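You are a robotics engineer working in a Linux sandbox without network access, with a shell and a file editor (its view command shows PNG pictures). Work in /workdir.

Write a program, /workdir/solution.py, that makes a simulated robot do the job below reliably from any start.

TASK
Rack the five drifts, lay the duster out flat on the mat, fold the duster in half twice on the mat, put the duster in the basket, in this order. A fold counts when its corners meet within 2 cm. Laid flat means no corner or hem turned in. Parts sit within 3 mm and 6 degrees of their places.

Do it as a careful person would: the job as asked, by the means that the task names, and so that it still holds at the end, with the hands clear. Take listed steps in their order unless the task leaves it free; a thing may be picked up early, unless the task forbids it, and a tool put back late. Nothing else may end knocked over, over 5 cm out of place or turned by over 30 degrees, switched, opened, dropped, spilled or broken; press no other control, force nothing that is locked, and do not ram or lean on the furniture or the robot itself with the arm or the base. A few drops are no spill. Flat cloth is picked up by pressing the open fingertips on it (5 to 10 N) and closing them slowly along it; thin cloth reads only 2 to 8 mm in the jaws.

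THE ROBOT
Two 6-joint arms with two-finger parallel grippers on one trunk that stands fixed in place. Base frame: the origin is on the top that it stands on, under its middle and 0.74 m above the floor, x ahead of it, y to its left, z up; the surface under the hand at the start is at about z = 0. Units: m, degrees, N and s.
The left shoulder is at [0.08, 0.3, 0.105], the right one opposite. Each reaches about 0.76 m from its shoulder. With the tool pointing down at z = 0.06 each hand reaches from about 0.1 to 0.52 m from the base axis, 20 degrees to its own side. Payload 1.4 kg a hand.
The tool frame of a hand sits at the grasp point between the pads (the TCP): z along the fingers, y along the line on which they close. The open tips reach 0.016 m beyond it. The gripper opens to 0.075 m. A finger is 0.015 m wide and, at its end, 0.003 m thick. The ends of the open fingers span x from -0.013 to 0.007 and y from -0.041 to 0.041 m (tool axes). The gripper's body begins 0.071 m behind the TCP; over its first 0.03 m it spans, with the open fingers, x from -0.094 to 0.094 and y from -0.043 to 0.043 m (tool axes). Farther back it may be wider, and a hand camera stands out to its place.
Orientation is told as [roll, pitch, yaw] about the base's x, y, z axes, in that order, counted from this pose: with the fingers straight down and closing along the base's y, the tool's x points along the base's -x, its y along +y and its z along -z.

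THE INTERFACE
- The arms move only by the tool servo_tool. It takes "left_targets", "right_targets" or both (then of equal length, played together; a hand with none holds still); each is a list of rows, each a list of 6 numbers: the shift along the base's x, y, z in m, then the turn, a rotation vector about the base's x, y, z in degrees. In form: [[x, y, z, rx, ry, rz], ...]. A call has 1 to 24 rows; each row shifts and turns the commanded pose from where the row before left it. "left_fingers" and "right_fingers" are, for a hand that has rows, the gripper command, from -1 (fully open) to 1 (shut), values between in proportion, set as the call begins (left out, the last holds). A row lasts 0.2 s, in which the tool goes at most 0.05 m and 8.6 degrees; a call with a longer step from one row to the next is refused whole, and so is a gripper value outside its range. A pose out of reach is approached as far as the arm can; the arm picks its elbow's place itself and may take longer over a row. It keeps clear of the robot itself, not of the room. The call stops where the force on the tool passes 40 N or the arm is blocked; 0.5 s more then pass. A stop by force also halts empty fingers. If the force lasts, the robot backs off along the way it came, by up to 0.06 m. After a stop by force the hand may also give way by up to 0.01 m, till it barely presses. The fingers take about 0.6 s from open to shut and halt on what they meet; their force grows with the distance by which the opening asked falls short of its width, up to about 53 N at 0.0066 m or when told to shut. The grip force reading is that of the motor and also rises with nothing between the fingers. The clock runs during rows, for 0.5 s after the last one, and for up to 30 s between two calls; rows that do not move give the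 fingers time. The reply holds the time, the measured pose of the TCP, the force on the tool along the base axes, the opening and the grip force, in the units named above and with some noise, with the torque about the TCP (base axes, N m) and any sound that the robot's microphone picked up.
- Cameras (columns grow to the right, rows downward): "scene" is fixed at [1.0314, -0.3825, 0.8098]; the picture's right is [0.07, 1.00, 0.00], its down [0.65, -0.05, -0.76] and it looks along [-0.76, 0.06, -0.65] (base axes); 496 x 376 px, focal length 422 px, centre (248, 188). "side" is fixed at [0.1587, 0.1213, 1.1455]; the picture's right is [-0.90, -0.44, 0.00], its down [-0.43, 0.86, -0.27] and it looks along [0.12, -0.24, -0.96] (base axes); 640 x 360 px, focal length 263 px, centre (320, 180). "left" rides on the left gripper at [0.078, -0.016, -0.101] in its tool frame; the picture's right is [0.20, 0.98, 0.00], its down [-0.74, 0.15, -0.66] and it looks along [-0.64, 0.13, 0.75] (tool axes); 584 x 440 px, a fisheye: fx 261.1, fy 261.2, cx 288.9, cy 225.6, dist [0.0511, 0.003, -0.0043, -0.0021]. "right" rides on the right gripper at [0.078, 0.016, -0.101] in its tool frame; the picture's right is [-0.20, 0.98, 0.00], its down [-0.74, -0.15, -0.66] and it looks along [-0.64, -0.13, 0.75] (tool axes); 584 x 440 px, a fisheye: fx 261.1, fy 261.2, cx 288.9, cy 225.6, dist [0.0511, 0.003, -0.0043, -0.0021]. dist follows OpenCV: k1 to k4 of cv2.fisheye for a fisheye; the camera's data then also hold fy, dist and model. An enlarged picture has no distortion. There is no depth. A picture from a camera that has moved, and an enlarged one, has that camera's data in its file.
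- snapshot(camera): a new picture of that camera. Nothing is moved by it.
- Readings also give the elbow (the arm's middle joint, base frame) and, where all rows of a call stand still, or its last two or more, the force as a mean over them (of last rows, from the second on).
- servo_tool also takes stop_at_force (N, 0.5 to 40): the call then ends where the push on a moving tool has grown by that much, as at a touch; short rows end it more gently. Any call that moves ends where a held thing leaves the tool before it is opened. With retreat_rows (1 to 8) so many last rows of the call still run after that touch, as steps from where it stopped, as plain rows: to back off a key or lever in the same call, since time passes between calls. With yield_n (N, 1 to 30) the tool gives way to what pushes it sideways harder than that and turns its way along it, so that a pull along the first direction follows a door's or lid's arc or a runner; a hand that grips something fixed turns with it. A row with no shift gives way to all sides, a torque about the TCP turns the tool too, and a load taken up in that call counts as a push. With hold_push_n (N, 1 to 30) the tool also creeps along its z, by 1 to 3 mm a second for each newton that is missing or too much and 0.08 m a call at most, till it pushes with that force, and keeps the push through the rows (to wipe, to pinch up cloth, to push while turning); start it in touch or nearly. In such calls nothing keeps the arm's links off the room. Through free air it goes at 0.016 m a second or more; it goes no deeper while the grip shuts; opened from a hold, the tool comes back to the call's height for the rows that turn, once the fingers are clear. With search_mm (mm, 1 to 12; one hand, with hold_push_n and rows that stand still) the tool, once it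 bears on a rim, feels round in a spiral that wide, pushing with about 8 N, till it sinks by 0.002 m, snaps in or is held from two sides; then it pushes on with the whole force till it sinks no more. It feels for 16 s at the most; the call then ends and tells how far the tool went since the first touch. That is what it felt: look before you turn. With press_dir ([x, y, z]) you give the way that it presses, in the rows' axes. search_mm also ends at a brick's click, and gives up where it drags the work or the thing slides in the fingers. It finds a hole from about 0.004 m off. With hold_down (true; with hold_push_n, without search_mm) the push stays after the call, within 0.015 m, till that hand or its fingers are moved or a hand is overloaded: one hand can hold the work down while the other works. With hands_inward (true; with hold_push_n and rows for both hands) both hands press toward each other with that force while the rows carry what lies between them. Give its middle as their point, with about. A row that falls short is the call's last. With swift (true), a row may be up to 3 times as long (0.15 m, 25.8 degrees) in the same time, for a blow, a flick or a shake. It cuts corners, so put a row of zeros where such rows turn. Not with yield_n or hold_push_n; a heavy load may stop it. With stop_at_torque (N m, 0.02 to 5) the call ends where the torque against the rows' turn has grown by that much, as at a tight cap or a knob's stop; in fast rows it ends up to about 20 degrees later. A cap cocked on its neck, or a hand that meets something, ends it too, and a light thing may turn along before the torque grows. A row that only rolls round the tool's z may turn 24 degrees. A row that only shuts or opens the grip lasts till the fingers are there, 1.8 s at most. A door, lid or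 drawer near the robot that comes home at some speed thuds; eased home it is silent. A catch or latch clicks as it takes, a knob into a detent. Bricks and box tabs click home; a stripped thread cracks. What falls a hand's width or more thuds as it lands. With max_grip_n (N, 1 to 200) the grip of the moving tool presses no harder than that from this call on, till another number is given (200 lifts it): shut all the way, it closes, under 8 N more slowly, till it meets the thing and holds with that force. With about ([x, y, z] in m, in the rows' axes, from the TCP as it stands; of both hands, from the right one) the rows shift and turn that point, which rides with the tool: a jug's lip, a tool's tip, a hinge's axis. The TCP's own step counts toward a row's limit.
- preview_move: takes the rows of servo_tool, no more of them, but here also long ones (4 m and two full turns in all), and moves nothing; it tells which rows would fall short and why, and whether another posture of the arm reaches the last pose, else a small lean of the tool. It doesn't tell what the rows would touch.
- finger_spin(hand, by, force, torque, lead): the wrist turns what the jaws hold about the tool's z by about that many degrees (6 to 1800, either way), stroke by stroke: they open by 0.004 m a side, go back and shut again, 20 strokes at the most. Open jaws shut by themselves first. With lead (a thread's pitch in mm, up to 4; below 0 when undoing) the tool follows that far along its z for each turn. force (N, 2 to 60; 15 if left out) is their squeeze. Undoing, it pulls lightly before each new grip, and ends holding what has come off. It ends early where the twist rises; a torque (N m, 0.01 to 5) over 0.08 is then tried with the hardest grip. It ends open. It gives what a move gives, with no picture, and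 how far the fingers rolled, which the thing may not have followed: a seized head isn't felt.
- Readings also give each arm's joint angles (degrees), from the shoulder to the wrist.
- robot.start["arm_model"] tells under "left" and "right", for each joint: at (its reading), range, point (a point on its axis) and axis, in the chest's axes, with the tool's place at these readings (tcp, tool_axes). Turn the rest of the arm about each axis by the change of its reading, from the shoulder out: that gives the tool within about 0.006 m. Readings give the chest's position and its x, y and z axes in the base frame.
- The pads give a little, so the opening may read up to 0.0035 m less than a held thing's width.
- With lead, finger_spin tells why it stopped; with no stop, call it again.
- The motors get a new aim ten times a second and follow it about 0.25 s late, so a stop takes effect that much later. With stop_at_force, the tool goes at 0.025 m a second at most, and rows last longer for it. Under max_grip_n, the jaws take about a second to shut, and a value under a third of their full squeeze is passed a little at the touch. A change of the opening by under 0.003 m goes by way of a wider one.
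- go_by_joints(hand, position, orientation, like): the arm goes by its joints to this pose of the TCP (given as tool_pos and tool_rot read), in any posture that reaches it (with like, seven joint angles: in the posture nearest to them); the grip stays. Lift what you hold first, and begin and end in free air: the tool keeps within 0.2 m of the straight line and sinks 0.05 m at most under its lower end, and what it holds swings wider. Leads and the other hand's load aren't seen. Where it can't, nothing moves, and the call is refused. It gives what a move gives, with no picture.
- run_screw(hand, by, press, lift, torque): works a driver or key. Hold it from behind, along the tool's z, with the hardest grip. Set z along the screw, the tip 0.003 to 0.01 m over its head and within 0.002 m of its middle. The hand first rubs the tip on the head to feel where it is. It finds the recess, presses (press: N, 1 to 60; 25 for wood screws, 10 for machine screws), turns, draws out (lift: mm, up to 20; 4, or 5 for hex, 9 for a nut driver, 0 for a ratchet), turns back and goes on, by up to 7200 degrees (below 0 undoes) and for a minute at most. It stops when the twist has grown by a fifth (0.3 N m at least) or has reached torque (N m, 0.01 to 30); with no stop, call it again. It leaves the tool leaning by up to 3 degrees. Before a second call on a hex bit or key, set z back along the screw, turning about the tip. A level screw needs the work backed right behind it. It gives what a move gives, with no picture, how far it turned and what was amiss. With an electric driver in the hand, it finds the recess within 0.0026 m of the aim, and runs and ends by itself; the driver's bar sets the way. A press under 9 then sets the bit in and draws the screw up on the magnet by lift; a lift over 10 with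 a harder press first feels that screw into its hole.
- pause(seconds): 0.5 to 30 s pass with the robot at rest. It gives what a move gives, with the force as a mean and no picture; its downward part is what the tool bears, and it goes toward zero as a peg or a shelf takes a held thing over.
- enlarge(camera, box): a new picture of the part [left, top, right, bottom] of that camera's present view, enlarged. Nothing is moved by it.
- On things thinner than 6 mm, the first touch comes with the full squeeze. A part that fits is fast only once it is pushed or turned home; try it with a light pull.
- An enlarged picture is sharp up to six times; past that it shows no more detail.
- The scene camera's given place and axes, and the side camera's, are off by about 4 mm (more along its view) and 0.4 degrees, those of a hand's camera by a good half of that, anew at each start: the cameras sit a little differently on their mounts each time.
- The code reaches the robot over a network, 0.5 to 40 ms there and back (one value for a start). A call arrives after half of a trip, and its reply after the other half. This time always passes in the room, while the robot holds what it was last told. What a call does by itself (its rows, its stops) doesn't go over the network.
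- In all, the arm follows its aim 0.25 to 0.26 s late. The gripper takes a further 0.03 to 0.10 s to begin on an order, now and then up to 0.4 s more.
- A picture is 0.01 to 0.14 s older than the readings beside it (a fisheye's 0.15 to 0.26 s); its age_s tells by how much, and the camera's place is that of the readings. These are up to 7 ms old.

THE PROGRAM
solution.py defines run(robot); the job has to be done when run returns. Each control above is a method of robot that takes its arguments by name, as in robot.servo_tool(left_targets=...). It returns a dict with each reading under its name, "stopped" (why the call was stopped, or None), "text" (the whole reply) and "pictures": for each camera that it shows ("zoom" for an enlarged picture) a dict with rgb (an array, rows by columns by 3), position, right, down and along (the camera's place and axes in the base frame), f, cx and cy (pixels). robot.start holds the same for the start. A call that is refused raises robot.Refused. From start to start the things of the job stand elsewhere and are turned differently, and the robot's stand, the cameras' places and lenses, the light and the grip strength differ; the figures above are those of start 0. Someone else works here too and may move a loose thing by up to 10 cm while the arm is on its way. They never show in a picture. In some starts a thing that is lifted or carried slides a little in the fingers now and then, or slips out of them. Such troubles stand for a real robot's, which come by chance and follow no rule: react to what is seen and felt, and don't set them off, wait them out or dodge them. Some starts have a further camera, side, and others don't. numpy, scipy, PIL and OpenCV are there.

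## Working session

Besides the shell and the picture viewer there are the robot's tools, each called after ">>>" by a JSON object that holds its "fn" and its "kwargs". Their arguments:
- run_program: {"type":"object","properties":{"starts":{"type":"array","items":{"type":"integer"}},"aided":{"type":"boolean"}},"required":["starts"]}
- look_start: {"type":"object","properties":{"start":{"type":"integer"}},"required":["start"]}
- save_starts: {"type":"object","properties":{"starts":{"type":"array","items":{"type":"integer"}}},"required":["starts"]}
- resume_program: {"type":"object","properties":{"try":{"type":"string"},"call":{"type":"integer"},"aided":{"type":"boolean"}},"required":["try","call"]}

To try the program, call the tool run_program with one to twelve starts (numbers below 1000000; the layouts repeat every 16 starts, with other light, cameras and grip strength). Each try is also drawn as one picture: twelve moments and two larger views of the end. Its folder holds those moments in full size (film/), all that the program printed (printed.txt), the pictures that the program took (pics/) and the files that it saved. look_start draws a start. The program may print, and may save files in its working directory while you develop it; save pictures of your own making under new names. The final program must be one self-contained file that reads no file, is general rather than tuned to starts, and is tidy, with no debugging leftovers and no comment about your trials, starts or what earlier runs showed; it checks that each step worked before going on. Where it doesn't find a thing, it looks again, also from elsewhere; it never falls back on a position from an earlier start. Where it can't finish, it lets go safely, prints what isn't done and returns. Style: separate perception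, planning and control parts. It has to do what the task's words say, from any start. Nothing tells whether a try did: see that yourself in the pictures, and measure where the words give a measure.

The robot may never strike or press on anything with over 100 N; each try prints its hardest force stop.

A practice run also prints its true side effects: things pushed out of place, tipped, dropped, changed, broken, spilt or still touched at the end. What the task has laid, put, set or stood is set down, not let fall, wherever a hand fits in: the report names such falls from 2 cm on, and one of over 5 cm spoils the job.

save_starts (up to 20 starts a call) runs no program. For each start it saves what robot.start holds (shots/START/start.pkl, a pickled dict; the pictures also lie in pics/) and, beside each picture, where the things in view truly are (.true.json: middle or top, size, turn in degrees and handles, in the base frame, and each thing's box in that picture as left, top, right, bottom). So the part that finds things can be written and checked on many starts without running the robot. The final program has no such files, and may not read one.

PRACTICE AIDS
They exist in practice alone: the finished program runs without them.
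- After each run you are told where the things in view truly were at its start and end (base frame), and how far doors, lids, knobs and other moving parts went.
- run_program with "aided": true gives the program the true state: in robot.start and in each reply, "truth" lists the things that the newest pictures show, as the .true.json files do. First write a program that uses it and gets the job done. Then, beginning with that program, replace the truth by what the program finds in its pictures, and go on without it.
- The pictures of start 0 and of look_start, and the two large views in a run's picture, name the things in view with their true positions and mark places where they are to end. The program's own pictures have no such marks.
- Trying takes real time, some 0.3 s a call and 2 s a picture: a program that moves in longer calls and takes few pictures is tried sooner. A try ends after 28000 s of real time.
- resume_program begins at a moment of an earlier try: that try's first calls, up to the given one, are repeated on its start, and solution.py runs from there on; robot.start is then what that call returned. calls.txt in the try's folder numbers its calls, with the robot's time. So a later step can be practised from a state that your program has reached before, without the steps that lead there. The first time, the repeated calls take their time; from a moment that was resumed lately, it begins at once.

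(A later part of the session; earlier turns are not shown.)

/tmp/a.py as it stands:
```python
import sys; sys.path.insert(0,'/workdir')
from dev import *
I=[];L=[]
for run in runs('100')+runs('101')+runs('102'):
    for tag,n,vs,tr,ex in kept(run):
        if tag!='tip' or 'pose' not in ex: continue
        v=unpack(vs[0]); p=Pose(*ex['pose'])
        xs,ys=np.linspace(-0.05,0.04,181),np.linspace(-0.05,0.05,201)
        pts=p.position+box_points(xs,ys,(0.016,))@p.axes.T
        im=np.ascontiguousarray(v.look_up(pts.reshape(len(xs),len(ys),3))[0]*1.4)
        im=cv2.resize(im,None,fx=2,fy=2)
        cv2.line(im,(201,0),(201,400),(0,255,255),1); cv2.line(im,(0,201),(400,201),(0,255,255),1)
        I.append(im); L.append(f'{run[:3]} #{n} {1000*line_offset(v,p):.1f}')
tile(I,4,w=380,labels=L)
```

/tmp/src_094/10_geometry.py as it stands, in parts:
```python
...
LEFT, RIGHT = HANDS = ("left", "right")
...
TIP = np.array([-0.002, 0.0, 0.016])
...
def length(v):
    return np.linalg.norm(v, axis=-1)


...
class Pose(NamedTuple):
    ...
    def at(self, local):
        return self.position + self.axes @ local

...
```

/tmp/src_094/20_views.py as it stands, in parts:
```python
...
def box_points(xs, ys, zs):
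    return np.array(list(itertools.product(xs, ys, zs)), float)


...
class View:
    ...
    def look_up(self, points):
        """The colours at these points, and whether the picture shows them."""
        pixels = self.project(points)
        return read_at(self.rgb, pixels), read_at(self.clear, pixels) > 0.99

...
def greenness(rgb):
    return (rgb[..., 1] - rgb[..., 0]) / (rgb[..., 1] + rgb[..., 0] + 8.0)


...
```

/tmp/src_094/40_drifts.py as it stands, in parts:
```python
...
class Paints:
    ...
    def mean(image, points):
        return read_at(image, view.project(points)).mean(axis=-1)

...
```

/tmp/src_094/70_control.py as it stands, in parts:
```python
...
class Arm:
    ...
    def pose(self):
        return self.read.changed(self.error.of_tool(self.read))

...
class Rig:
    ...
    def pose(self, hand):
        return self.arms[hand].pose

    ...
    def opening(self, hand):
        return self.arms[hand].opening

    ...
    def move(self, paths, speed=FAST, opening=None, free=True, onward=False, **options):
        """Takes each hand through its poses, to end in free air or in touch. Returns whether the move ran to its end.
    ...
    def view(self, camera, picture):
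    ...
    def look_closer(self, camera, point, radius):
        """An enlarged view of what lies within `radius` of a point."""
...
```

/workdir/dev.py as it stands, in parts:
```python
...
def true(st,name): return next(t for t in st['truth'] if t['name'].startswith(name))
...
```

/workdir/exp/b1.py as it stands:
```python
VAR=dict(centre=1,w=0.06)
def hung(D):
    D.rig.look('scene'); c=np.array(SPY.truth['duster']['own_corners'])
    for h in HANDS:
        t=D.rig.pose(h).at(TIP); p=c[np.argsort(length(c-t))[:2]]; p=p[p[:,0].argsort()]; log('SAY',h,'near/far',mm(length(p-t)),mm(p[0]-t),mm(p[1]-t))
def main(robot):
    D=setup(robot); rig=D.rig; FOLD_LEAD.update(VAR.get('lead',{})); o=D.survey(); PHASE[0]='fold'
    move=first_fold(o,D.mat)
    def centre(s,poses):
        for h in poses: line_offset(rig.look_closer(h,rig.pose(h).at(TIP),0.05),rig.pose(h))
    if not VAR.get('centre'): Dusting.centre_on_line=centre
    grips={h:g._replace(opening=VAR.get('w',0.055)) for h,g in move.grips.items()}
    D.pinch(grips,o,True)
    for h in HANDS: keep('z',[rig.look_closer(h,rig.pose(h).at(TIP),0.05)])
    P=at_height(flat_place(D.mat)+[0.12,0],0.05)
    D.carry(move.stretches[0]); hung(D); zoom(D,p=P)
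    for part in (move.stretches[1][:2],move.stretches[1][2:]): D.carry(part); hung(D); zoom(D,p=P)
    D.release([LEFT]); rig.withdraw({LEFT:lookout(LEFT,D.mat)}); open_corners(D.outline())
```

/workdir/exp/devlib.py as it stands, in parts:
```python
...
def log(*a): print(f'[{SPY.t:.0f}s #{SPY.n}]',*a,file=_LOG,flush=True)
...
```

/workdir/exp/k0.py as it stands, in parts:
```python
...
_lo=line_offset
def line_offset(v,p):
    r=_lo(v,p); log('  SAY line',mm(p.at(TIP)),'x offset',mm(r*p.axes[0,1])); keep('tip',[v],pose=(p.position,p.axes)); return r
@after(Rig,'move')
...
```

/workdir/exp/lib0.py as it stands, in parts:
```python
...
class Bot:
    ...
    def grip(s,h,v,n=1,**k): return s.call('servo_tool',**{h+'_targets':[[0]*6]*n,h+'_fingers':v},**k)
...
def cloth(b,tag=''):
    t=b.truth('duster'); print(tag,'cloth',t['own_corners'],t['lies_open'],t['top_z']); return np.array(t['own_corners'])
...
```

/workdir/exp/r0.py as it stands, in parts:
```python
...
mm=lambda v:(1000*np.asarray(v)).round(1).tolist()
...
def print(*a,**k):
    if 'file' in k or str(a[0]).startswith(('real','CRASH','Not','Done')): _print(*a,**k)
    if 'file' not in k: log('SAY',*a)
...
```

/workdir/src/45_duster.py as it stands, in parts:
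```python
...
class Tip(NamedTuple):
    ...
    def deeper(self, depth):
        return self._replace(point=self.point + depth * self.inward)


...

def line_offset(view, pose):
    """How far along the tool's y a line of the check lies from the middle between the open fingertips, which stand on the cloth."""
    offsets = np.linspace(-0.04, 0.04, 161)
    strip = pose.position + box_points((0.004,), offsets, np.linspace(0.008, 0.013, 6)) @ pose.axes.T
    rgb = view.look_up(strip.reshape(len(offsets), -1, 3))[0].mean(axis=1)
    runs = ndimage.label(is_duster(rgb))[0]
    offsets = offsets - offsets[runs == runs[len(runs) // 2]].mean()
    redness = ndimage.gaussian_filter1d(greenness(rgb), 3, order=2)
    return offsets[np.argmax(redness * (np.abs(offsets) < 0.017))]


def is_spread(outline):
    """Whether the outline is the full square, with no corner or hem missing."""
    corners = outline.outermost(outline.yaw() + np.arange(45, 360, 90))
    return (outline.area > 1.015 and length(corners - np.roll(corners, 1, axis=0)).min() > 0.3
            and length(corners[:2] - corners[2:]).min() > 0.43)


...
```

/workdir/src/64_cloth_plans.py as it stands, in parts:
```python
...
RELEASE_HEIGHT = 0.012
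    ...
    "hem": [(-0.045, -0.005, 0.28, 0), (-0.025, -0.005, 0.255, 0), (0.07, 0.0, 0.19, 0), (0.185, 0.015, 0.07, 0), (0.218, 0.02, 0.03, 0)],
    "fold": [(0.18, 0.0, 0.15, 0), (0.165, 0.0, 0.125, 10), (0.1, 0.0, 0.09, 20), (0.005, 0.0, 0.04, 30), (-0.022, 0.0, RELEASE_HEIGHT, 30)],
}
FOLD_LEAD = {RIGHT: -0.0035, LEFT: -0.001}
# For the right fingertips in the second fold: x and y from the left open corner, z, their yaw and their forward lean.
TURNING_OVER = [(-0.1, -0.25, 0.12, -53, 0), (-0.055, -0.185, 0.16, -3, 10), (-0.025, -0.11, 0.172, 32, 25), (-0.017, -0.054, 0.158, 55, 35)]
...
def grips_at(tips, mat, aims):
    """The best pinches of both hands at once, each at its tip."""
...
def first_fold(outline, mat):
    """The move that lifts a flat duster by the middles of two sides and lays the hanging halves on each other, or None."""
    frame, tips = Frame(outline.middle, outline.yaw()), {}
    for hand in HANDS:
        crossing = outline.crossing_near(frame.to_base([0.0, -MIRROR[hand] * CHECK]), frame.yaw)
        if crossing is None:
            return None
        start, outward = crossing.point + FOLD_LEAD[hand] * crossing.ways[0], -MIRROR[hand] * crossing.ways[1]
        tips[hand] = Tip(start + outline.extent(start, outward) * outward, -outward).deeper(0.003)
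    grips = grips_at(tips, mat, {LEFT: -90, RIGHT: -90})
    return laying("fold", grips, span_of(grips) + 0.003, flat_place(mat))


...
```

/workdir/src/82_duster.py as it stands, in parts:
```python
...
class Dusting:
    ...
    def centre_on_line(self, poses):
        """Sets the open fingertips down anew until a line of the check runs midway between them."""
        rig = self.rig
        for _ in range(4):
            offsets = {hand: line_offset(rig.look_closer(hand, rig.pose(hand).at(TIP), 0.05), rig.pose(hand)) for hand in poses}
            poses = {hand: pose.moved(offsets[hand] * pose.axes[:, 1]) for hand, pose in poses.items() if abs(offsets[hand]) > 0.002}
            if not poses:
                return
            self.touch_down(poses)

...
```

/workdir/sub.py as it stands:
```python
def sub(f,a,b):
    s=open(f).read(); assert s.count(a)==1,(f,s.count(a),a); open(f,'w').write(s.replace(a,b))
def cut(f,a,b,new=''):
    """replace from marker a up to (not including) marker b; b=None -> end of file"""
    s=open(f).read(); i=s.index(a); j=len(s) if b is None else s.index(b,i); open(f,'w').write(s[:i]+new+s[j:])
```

View /workdir/my/m.png

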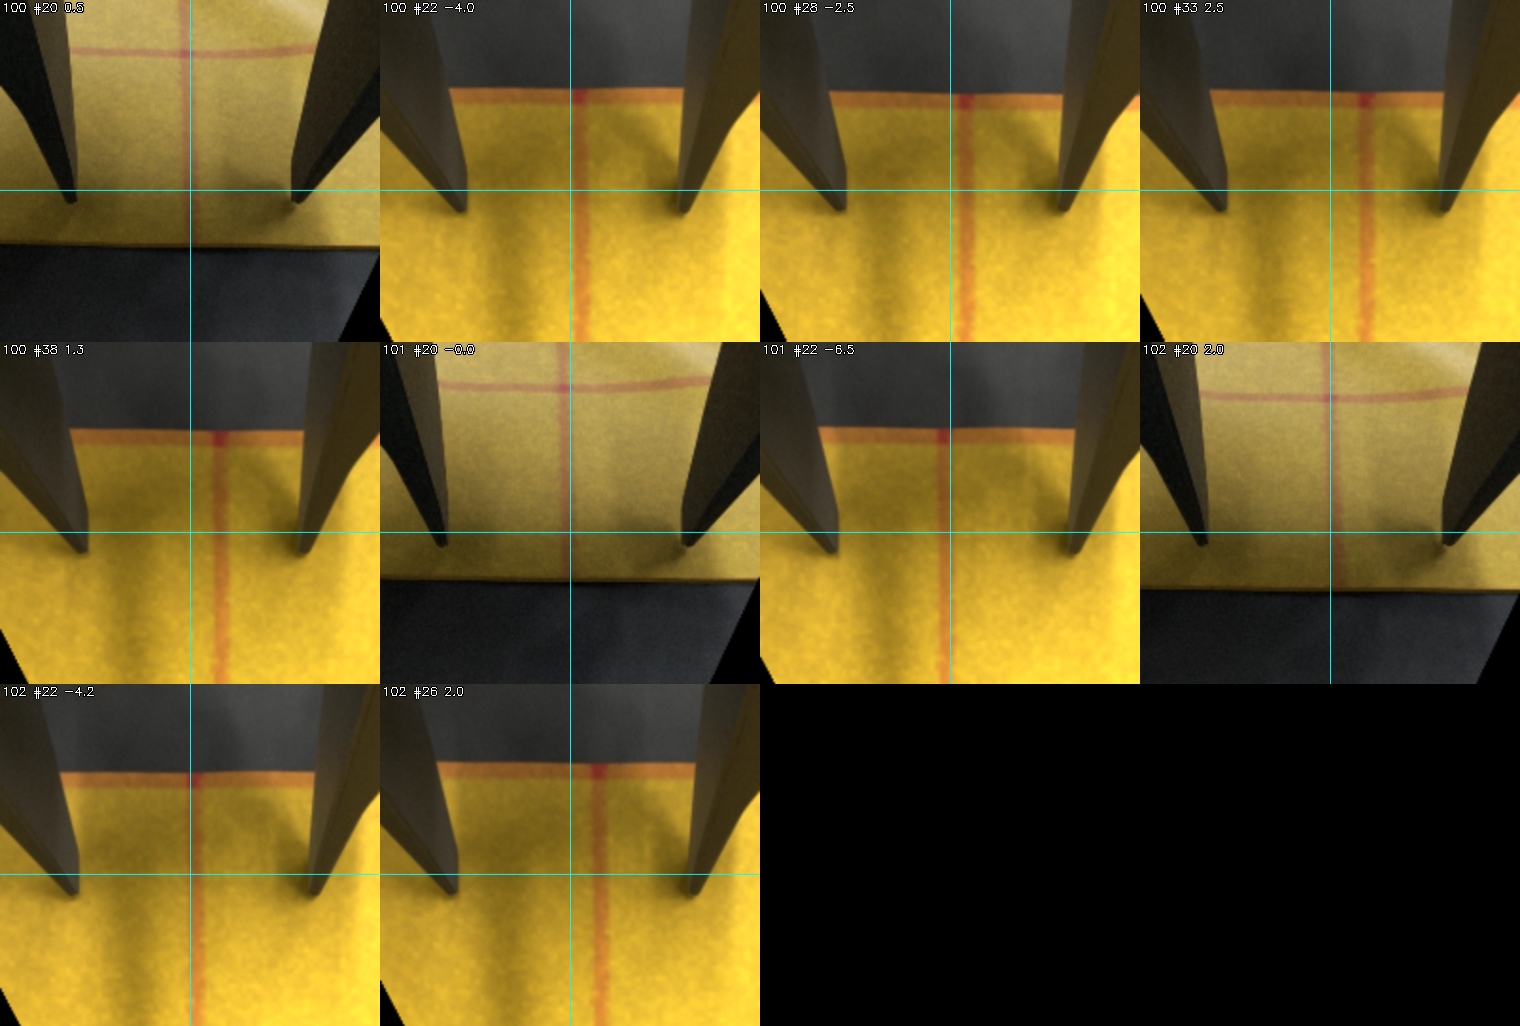

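```bash
cd /workdir; for r in runs/021* runs/044* runs/046* runs/049* runs/050* runs/091* runs/092*; do echo $r; grep -h "TRUE" $r/log.txt | awk '{print $1,$2,$(NF-1),$NF}' | tr '\n' ';'; echo; done; python3 - <<'E'
import json,glob
f=glob.glob('/workdir/shots/*/pics/*scene*.true.json')[0]
for t in json.load(open(f)):
    if 'duster' in t['name']: print(t)
E
grep -h "OPEN" runs/0[4-9]*/log.txt | awk '{$1="";$2="";print}' | sed 's/upper err.*//' | uniq | cut -c1-70 | paste - - | head -50
```

```text
runs/021_start65
[549s #8] 0.96 0.025;[570s #19] 0.13 0.17;[574s #21] 0.46 0.032;[582s #28] 0.49 0.024;[602s #37] 0.18 0.198;[606s #39] 0.23 0.061;[614s #46] 0.25 0.059;
runs/044_start74
[606s #8] 0.99 0.013;[642s #34] 0.51 0.032;[672s #57] 0.5 0.035;[699s #78] 0.5 0.035;[728s #102] 0.5 0.035;[758s #125] 0.5 0.02;[783s #145] 0.5 0.02;
runs/046_start102
[438s #8] 0.72 0.01;[467s #25] 0.92 0.026;[478s #33] 0.92 0.02;[505s #52] 0.92 0.02;[540s #78] 0.49 0.028;[573s #104] 0.49 0.028;[605s #129] 0.49 0.027;[628s #146] 0.49 0.024;
runs/049_start102
[438s #8] 0.72 0.01;[472s #29] 0.97 0.012;[505s #50] 0.99 0.012;[539s #71] 1.0 0.01;[575s #97] 0.52 0.014;[603s #120] 0.44 0.039;[618s #134] 0.35 0.08;[627s #140] 0.31 0.143;[641s #149] 0.23 0.048;[665s #167] 0.23 0.046;[685s #185] 0.2 0.091;
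runs/050_start102
[541s #8] 1.0 0.01;[575s #34] 0.49 0.022;[579s #40] 0.5 0.023;[601s #57] 0.48 0.076;[622s #75] 0.41 0.083;[631s #81] 0.33 0.152;[640s #90] 0.24 0.048;[650s #99] 0.25 0.042;[670s #114] 0.26 0.041;
runs/091_start102
[578s #7] 0.49 0.038;[591s #17] 0.26 0.036;[604s #25] 0.26 0.023;[625s #40] 0.26 0.023;
runs/092_start102
[578s #6] 0.49 0.038;[597s #28] 0.24 0.039;[610s #48] 0.26 0.028;[622s #56] 0.26 0.028;
  OPEN 0 [-8.0, -12.2] true [3.0, -3.0, -2.0] 	  OPEN 1 [-10.4, -12.1] true [-3.0, -12.0, -23.0] 
  OPEN 0 [13.5, -6.0] true [-19.0, -14.0, 0.0] 	  OPEN 1 [-6.6, -3.7] true [-11.0, 0.0, -15.0] 
  OPEN 0 [5.9, -1.5] true [-9.0, -16.0, 0.0] 	  OPEN 1 [-6.9, -0.3] true [-11.0, 2.0, -13.0] 
  OPEN 0 [4.1, -1.1] true [-7.0, -14.0, 0.0] 	  OPEN 1 [-7.3, -0.1] true [-11.0, 2.0, -12.0] 
  OPEN 0 [4.8, 3.2] true [-7.0, -14.0, 0.0] 	  OPEN 1 [-6.5, 4.1] true [14.0, -11.0, -3.0] 
  OPEN 0 [4.7, 2.7] true [-7.0, -14.0, 0.0] 	  OPEN 1 [-6.4, 3.6] true [10.0, -10.0, -3.0] 
  OPEN 0 [7.1, -1.9] true [-21.0, 7.0, -1.0] 	  OPEN 1 [1.5, -1.7] true [0.0, 0.0, -2.0] 
  OPEN 0 [18.3, -5.9] true [21.0, -16.0, -10.0] 	  OPEN 1 [-0.0, -5.8] true [-24.0, -24.0, -13.0] 
  OPEN 0 [20.6, -6.1] true [30.0, -14.0, -7.0] 	  OPEN 1 [-0.0, -5.6] true [-25.0, -23.0, -13.0] 
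  OPEN 0 [13.0, -2.0] true [15.0, -10.0, -9.0] 	  OPEN 1 [-0.0, -2.0] true [-25.0, -23.0, -13.0] 
  OPEN 0 [4.4, -0.3] true [1.0, -10.0, -8.0] 	  OPEN 1 [0.0, -0.5] true [-25.0, -23.0, -13.0] 
  OPEN 0 [6.2, -0.0] true [2.0, -41.0, -6.0] 	  OPEN 1 [1.6, 0.0] true [1.0, -5.0, -4.0] 
  OPEN 0 [2.0, 1.0] true [-1.0, -6.0, -9.0] 	  OPEN 1 [2.5, 1.0] true [2.0, -4.0, -5.0] 
  OPEN 0 [2.6, 2.1] true [-1.0, -5.0, -8.0] 	  OPEN 1 [3.1, 2.1] true [1.0, -3.0, -5.0] 
  OPEN 0 [32.8, 7.5] true [38.0, 10.0, -1.0] 	  OPEN 1 [8.0, 10.2] true [0.0, 18.0, -4.0] 
  OPEN 0 [6.3, 11.8] true [12.0, 3.0, -3.0] 	  OPEN 1 [5.2, 11.9] true [-1.0, 18.0, -3.0] 
  OPEN 0 [13.2, 11.1] true [13.0, 3.0, -3.0] 	  OPEN 1 [6.3, 11.2] true [2.0, 13.0, -3.0] 
  OPEN 0 [7.3, -6.3] true [4.0, -4.0, -2.0] 	  OPEN 1 [5.1, -6.3] true [2.0, 13.0, -3.0] 
  OPEN 0 [4.9, -5.0] true [-18.0, 6.0, -11.0] 	  OPEN 1 [2.0, -4.7] true [-1.0, 3.0, -1.0] 
  OPENED TRUE [[0.416, -0.106, 0.017], [0.413, -0.115, 0.004], [0.416,	  OPEN 0 [3.0, -0.1] true [0.0, -2.0, -8.0] 
  OPEN 1 [0.0, 0.0] true [0.0, -2.0, -4.0] 	  OPEN 0 [0.4, 3.4] true [-1.0, -2.0, -6.0] 
  OPEN 1 [1.5, 3.4] true [0.0, 0.0, -5.0] 	  OPEN 0 [13.8, 12.1] true [20.0, 33.0, -7.0] 
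  OPEN 1 [1.7, 13.6] true [-12.0, 9.0, -8.0] 	  OPEN 0 [2.0, 3.0] true [-1.0, -2.0, -6.0] 
  OPEN 1 [2.8, 3.0] true [0.0, 0.0, -5.0] 	  OPEN 0 [2.0, 3.0] true [-1.0, -2.0, -6.0] 
  OPEN 1 [1.5, 3.0] true [0.0, 0.0, -5.0] 	  OPEN 0 [2.2, 3.4] true [-1.0, -2.0, -6.0] 
  OPEN 1 [1.5, 3.4] true [0.0, 0.0, -5.0] 	  OPEN 0 [30.9, 5.4] true [34.0, 10.0, -4.0] 
  OPEN 1 [5.0, 6.9] true [1.0, 15.0, -12.0] 	  OPEN 0 [1.4, -1.4] true [0.0, 5.0, -9.0] 
  OPEN 1 [1.9, -1.4] true [-3.0, 5.0, -1.0] 	  OPEN 0 [2.6, -0.5] true [0.0, 7.0, -8.0] 
  OPEN 1 [-0.0, -0.5] true [-5.0, -1.0, -22.0] 	  OPEN 0 [4.4, 4.2] true [0.0, -7.0, -2.0] 
  OPEN 1 [0.1, 4.3] true [22.0, 14.0, 0.0] 	  OPEN 0 [1.0, 2.5] true [7.0, -3.0, -2.0] 
  OPEN 1 [0.2, 2.5] true [-2.0, 2.0, -12.0] 	  OPEN 0 [0.0, -4.7] true [-5.0, -3.0, 0.0] 
  OPEN 1 [0.0, -4.7] true [-1.0, -2.0, -14.0] 	  OPEN 0 [0.0, -4.4] true [2.0, -15.0, -9.0] 
  OPEN 1 [0.0, -4.4] true [0.0, -3.0, -5.0] 	  OPEN 0 [30.4, 6.5] true [36.0, 11.0, -10.0] 
  OPEN 1 [5.7, 7.7] true [2.0, 14.0, -11.0] 	  OPEN 0 [1.1, -15.2] true [-2.0, -16.0, -7.0] 
  OPEN 1 [16.3, -14.5] true [12.0, -30.0, -8.0] 	  OPEN 0 [-0.2, -5.5] true [-18.0, -2.0, -3.0] 
  OPEN 1 [-0.2, -5.5] true [17.0, -1.0, 0.0] 	Traceback (most recent call last):
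  File "<stdin>", line 4, in <module>
TypeError: string indices must be integers, not 'str'
```

```bash
cd /workdir && cat sub.py && python3 - <<'E'
from sub import *
cut('src/45_duster.py','def line_offset','def is_spread','''def line_offset(view, pose, opening):
    """How far along the tool's y a line of the check lies from the middle between the open fingertips, which stand on the cloth."""
    offsets = np.linspace(-0.016, 0.016, 65)

    def colours(x, y, z):
        strip = box_points(x + np.linspace(-0.002, 0.002, 5), y + offsets, (z,))
        return view.look_up(pose.position + strip.reshape(5, -1, 3) @ pose.axes.T)[0].mean(axis=0)

    edges = sum(side * ndimage.gaussian_filter1d(colours(0.004, -side * opening / 2, 0.009)[:, 0], 2, order=1) for side in (-1, 1))
    redness = ndimage.gaussian_filter1d(greenness(colours(*TIP)), 3, order=2, mode="nearest")
    return offsets[redness.argmax()] - offsets[edges.argmax()]


''')
sub('src/82_duster.py','''            offsets = {hand: line_offset(rig.look_closer(hand, rig.pose(hand).at(TIP), 0.05), rig.pose(hand)) for hand in poses}
''','''            offsets = {hand: line_offset(rig.look_closer(hand, rig.pose(hand).at(TIP), 0.05), rig.pose(hand), rig.opening(hand))
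                       for hand in poses}
''')
sub('src/64_cloth_plans.py','''-outward).deeper(0.003)
    grips = grips_at(tips, mat, {LEFT: -90, RIGHT: -90})
''','''-outward).deeper(FOLD_DEPTH[hand])
    grips = {hand: grip._replace(opening=FOLD_OPENING) for hand, grip in grips_at(tips, mat, {LEFT: -90, RIGHT: -90}).items()}
''')
sub('src/64_cloth_plans.py','FOLD_LEAD = {RIGHT: -0.0035, LEFT: -0.001}\n','FOLD_LEAD, FOLD_DEPTH, FOLD_OPENING = {RIGHT: -0.0035, LEFT: -0.001}, {RIGHT: 0.004, LEFT: 0.014}, 0.046\n')
sub('exp/k0.py','def line_offset(v,p):\n    r=_lo(v,p)','def line_offset(v,p,w):\n    r=_lo(v,p,w)')
sub('exp/b1.py','0.05),rig.pose(h))','0.05),rig.pose(h),rig.opening(h))')
E
sed -i 's/line_offset(v,p)/line_offset(v,p,0.055 if run[:3]=="100" else 0.06)/; s/^tile/print(L)\n#/' /tmp/a.py; python3 /tmp/a.py; ./var b1 "centre=1,w=0.046"
```

```text
def sub(f,a,b):
    s=open(f).read(); assert s.count(a)==1,(f,s.count(a),a); open(f,'w').write(s.replace(a,b))
def cut(f,a,b,new=''):
    """replace from marker a up to (not including) marker b; b=None -> end of file"""
    s=open(f).read(); i=s.index(a); j=len(s) if b is None else s.index(b,i); open(f,'w').write(s[:i]+new+s[j:])
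['100 #20 2.5', '100 #22 0.0', '100 #28 1.5', '100 #33 6.5', '100 #38 5.0', '101 #20 1.5', '101 #22 -4.5', '102 #20 3.5', '102 #22 -2.0', '102 #26 4.5']
```

>>> {"fn": "resume_program", "kwargs": {"try": "096_start122", "call": 414, "aided": true}}

```text
start 122: the program ran to its end; ended at 507 s after 48 calls; force stops 0; side effects: duster is still touched; picture: runs/103_start122/film.png
truly, at the start (base frame, m): red bearing drift middle [0.448, -0.59, 0.025], turned -13.0 degrees; purple bearing drift middle [0.331, -0.599, 0.025], turned 35.0 degrees; blue bearing drift middle [0.282, -0.725, 0.025], turned -172.0 degrees; green bearing drift middle [0.322, -0.54, 0.025], turned 99.0 degrees; orange bearing drift middle [0.421, -0.654, 0.025], turned 47.0 degrees; duster middle [0.21, -0.313, 0.023], its own corners [[0.149, -0.327, 0.005], [0.118, -0.255, 0.009], [0.226, -0.354, 0.048], [0.298, -0.379, 0.004]], 23% lying open; mat top [0.22, -0.3, 0.003], turned 90.0 degrees; cloth basket top [0.304, 0.116, 0.004], turned 77.0 degrees; basket middle [0.304, 0.116, 0.02], turned 77.0 degrees; clipboard middle [-0.105, -0.72, 0.009], turned 176.0 degrees
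truly, at the end (base frame, m): red bearing drift middle [0.227, -0.683, 0.033], turned -37.0 degrees; purple bearing drift middle [0.227, -0.635, 0.033], turned 20.0 degrees; blue bearing drift middle [0.227, -0.587, 0.033], turned -172.0 degrees; green bearing drift middle [0.175, -0.663, 0.033], turned 35.0 degrees; orange bearing drift middle [0.175, -0.607, 0.033], turned 17.0 degrees; duster middle [0.318, -0.286, 0.007], its own corners [[0.393, -0.442, 0.004], [0.393, -0.437, 0.014], [0.384, -0.128, 0.009], [0.368, -0.136, 0.009]], 49% lying open; mat top [0.22, -0.3, 0.003], turned 90.0 degrees; cloth basket top [0.304, 0.116, 0.004], turned 77.0 degrees; basket middle [0.304, 0.116, 0.02], turned 77.0 degrees
real 68 cpu 6
```

```bash
cd /workdir && ./shown 1 5 300
```

```text
103_start122
[470s #10] MOVED fold True {'left': ([314.6, -169.7], -92, 25, 0.046, 21), 'right': ([299.3, -426.0], -93, 0, 0.046, 7)}
[482s #20]   SAY line [314.8, -166.2, 6.1] x offset 3.0
[482s #22]   SAY line [298.7, -424.5, 5.0] x offset 0.5
[485s #26]   SAY line [316.6, -168.2, 5.2] x offset 1.5
[491s #29]   shut {'left': (0.0021, 41.6), 'right': (0.0021, 37.6)}
[494s #35] SAY left near/far [133.7, 128.7] [-50.0, 3.0, -124.0] [18.0, 11.0, -127.0]
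[494s #35] SAY right near/far [148.5, 146.8] [-0.7, -45.7, -141.3] [7.3, -42.7, -140.3]
[494s #36] z TRUE [[0.444, -0.455, 0.011], [0.455, -0.451, 0.011], [0.462, -0.139, 0.001], [0.394, -0.147, 0.004]] 0.16 0.167
[494s #36] 01:12 23:69 open 0.16
[496s #38] SAY left near/far [89.7, 132.0] [19.2, -1.1, -87.6] [94.2, 18.9, -90.6]
[496s #38] SAY right near/far [124.6, 130.6] [81.0, -36.8, -87.2] [95.0, -27.8, -85.2]
[496s #39] z TRUE [[0.448, -0.442, 0.001], [0.462, -0.433, 0.002], [0.469, -0.127, 0.001], [0.394, -0.147, 0.004]] 0.32 0.103
[496s #39] 01:17 23:78 open 0.32
[499s #41] SAY left near/far [121.4, 139.0] [120.4, 15.3, -3.8] [136.4, 26.3, -3.8]
[499s #41] SAY right near/far [150.5, 151.6] [147.7, -28.6, 3.4] [147.7, -33.6, -6.6]
[499s #42] z TRUE [[0.393, -0.442, 0.004], [0.393, -0.437, 0.014], [0.385, -0.126, 0.009], [0.369, -0.136, 0.009]] 0.49 0.025
[499s #42] 01:11 23:19 open 0.49
[507s #48]   OPEN 0 [0.2, -4.7] true [0.0, -5.0, -10.0] upper err [-1.7, 10.8]
[507s #48]   OPEN 1 [0.2, -4.7] true [16.0, 8.0, 0.0] upper err [19.2, 18.6]
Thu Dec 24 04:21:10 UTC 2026
```

View /workdir/my/m.png

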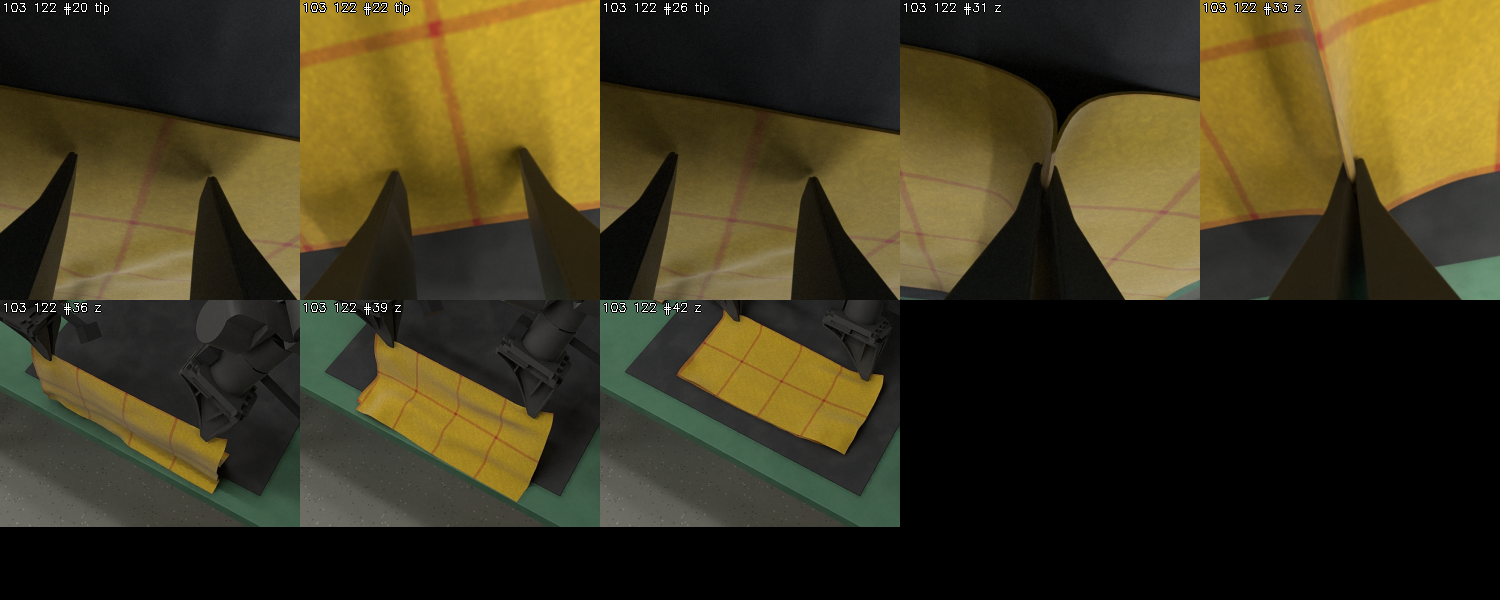

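```bash
cd /workdir && python3 - <<'E'
from sub import *
sub('src/64_cloth_plans.py','''    "fold": [(0.18, 0.0, 0.15, 0), (0.165, 0.0, 0.125, 10), (0.1, 0.0, 0.09, 20), (0.005, 0.0, 0.04, 30), (-0.022, 0.0, RELEASE_HEIGHT, 30)],''',
'''    "fold": [(0.18, 0.0, 0.19, 0), (0.177, 0.0, 0.155, 0), (0.12, 0.0, 0.122, 10), (0.07, 0.0, 0.085, 20), (0.005, 0.0, 0.04, 30),
             (-0.022, 0.0, RELEASE_HEIGHT, 30)],''')
sub('exp/b1.py',"log('SAY',h,'near/far',mm(length(p-t)),","log('SAY',h,mm(t),'near/far',")
sub('exp/b1.py',"(move.stretches[1][:2],move.stretches[1][2:])","(move.stretches[1][:3],move.stretches[1][3:])")
E
./var b1 "centre=1,w=0.046"
```

```text
(no output)
```

>>> {"fn": "resume_program", "kwargs": {"try": "096_start122", "call": 414, "aided": true}}

```text
start 122: the program ran to its end; ended at 512 s after 51 calls; force stops 0; side effects: duster is still touched; picture: runs/104_start122/film.png
truly, at the start (base frame, m): red bearing drift middle [0.448, -0.59, 0.025], turned -13.0 degrees; purple bearing drift middle [0.331, -0.599, 0.025], turned 35.0 degrees; blue bearing drift middle [0.282, -0.725, 0.025], turned -172.0 degrees; green bearing drift middle [0.322, -0.54, 0.025], turned 99.0 degrees; orange bearing drift middle [0.421, -0.654, 0.025], turned 47.0 degrees; duster middle [0.21, -0.313, 0.023], its own corners [[0.149, -0.327, 0.005], [0.118, -0.255, 0.009], [0.226, -0.354, 0.048], [0.298, -0.379, 0.004]], 23% lying open; mat top [0.22, -0.3, 0.003], turned 90.0 degrees; cloth basket top [0.304, 0.116, 0.004], turned 77.0 degrees; basket middle [0.304, 0.116, 0.02], turned 77.0 degrees; clipboard middle [-0.105, -0.72, 0.009], turned 176.0 degrees
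truly, at the end (base frame, m): red bearing drift middle [0.227, -0.683, 0.033], turned -37.0 degrees; purple bearing drift middle [0.227, -0.635, 0.033], turned 20.0 degrees; blue bearing drift middle [0.227, -0.587, 0.033], turned -172.0 degrees; green bearing drift middle [0.175, -0.663, 0.033], turned 35.0 degrees; orange bearing drift middle [0.175, -0.607, 0.033], turned 17.0 degrees; duster middle [0.319, -0.288, 0.006], its own corners [[0.394, -0.442, 0.008], [0.393, -0.441, 0.015], [0.386, -0.128, 0.011], [0.389, -0.127, 0.004]], 49% lying open; mat top [0.22, -0.3, 0.003], turned 90.0 degrees; cloth basket top [0.304, 0.116, 0.004], turned 77.0 degrees; basket middle [0.304, 0.116, 0.02], turned 77.0 degrees
real 69 cpu 6
```

```bash
cd /workdir && ./shown 1 4 380
```

```text
104_start122
[470s #10] MOVED fold True {'left': ([314.6, -169.7], -92, 25, 0.046, 21), 'right': ([299.3, -426.0], -93, 0, 0.046, 7)}
[482s #20]   SAY line [313.8, -167.6, 8.3] x offset 4.5
[482s #22]   SAY line [298.2, -422.8, 5.1] x offset 1.0
[486s #27]   SAY line [319.1, -167.5, 7.4] x offset 0.0
[496s #32]   shut {'left': (0.0021, 44.0), 'right': (0.0022, 34.2)}
[498s #38] SAY left [449.8, -151.7, 196.0] near/far [6.2, 10.7, -137.0] [22.2, 18.7, -133.0]
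[498s #38] SAY right [446.7, -409.7, 190.6] near/far [-5.7, -32.3, -140.6] [4.3, -30.3, -139.6]
[498s #39] z TRUE [[0.442, -0.442, 0.05], [0.453, -0.44, 0.051], [0.472, -0.133, 0.063], [0.456, -0.141, 0.059]] 0.1 0.212
[498s #39] 01:11 23:18 open 0.1
[501s #41] SAY left [341.4, -149.4, 75.2] near/far [96.6, 16.4, -74.2] [109.6, 18.4, -73.2]
[501s #41] SAY right [337.0, -406.7, 85.7] near/far [110.0, -33.3, -84.7] [115.0, -33.3, -76.7]
[501s #42] z TRUE [[0.447, -0.44, 0.001], [0.451, -0.44, 0.009], [0.451, -0.131, 0.002], [0.438, -0.133, 0.001]] 0.38 0.098
[501s #42] 01:9 23:13 open 0.38
[504s #44] SAY left [248.2, -153.9, 15.0] near/far [138.8, 26.9, -3.0] [140.8, 26.9, -11.0]
[504s #44] SAY right [245.3, -409.2, 12.4] near/far [147.7, -31.8, 3.6] [148.7, -32.8, -3.4]
[504s #45] z TRUE [[0.394, -0.442, 0.009], [0.393, -0.441, 0.016], [0.387, -0.127, 0.012], [0.389, -0.127, 0.004]] 0.48 0.027
[504s #45] 01:7 23:8 open 0.48
[505s #46]   txt: left hand out of reach, approached as far as the arm can: row 1 (row 1: the arm can't take that pose from this posture; short by 0.0 m and 3.0 degrees) 
[512s #51]   OPEN 0 [0.1, -1.5] true [1.0, -1.0, -7.0] upper err [-1.7, 10.9]
[512s #51]   OPEN 1 [0.1, -1.5] true [3.0, 1.0, -7.0] upper err [-0.8, 10.0]
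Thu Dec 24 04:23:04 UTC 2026
```

```bash
cd /workdir; ./var t3 "peak=TURNING_OVER[3:],down=LOWERING"
```

```text
(no output)
```

>>> {"fn": "resume_program", "kwargs": {"try": "104_start122", "call": 465, "aided": true}}

```text
start 122: the program ran to its end; ended at 529 s after 27 calls; force stops 0; side effects: duster is still touched; picture: runs/105_start122/film.png
truly, at the start (base frame, m): red bearing drift middle [0.448, -0.59, 0.025], turned -13.0 degrees; purple bearing drift middle [0.331, -0.599, 0.025], turned 35.0 degrees; blue bearing drift middle [0.282, -0.725, 0.025], turned -172.0 degrees; green bearing drift middle [0.322, -0.54, 0.025], turned 99.0 degrees; orange bearing drift middle [0.421, -0.654, 0.025], turned 47.0 degrees; duster middle [0.21, -0.313, 0.023], its own corners [[0.149, -0.327, 0.005], [0.118, -0.255, 0.009], [0.226, -0.354, 0.048], [0.298, -0.379, 0.004]], 23% lying open; mat top [0.22, -0.3, 0.003], turned 90.0 degrees; cloth basket top [0.304, 0.116, 0.004], turned 77.0 degrees; basket middle [0.304, 0.116, 0.02], turned 77.0 degrees; clipboard middle [-0.105, -0.72, 0.009], turned 176.0 degrees
truly, at the end (base frame, m): red bearing drift middle [0.227, -0.683, 0.033], turned -37.0 degrees; purple bearing drift middle [0.227, -0.635, 0.033], turned 20.0 degrees; blue bearing drift middle [0.227, -0.587, 0.033], turned -172.0 degrees; green bearing drift middle [0.175, -0.663, 0.033], turned 35.0 degrees; orange bearing drift middle [0.175, -0.607, 0.033], turned 17.0 degrees; duster middle [0.323, -0.191, 0.013], its own corners [[0.391, -0.14, 0.004], [0.365, -0.167, 0.007], [0.384, -0.127, 0.008], [0.389, -0.127, 0.004]], 22% lying open; mat top [0.22, -0.3, 0.003], turned 90.0 degrees;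 cloth basket top [0.304, 0.116, 0.004], turned 77.0 degrees; basket middle [0.304, 0.116, 0.02], turned 77.0 degrees
real 50 cpu 4
```

```bash
cd /workdir && ./shown 1 5 300
```

```text
105_start122
[512s #6]   OPEN 0 [0.1, -1.6] true [1.0, -1.0, -7.0] upper err [-0.9, 10.9]
[512s #6]   OPEN 1 [0.1, -1.6] true [3.0, 1.0, -8.0] upper err [-0.5, 9.0]
[522s #11] SAY [-16.4, -54.2, 158.0] [[2, -8, 4], [-1, -9, 11], [-19, -45, 14], [13, -27, 22]] max 44 xy 43
[524s #15] SAY [-21.2, -43.2, 123.9] [[6, -30, 4], [2, -8, 4], [-14, -42, 9], [0, -8, 10]] max 38 xy 38
[526s #18] SAY [-48.5, -41.0, 98.1] [[6, -30, 4], [2, -8, 4], [0, -9, 11], [-12, -42, 14]] max 38 xy 37
[527s #21] SAY [-93.5, -45.2, 62.3] [[5, -30, 4], [2, -8, 4], [-16, -47, 10], [-1, -9, 11]] max 43 xy 43
[529s #24] SAY [-134.9, -31.0, 20.0] [[5, -20, 4], [3, -7, 4], [-21, -47, 7], [-2, -7, 8]] max 47 xy 47
[529s #27]   OVER [-4.1, 40.3] crease 52.4 [[5, -20, 4], [3, -7, 4], [-21, -47, 7], [-2, -7, 8]] max 47 xy 47
[529s #27]   QUART False 51 [142.5, 169.5] 0.21 [[9, 0, 4], [7, 13, 4], [-17, -27, 7], [2, 13, 8]] max 47 xy 47
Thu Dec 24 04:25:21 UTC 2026
```

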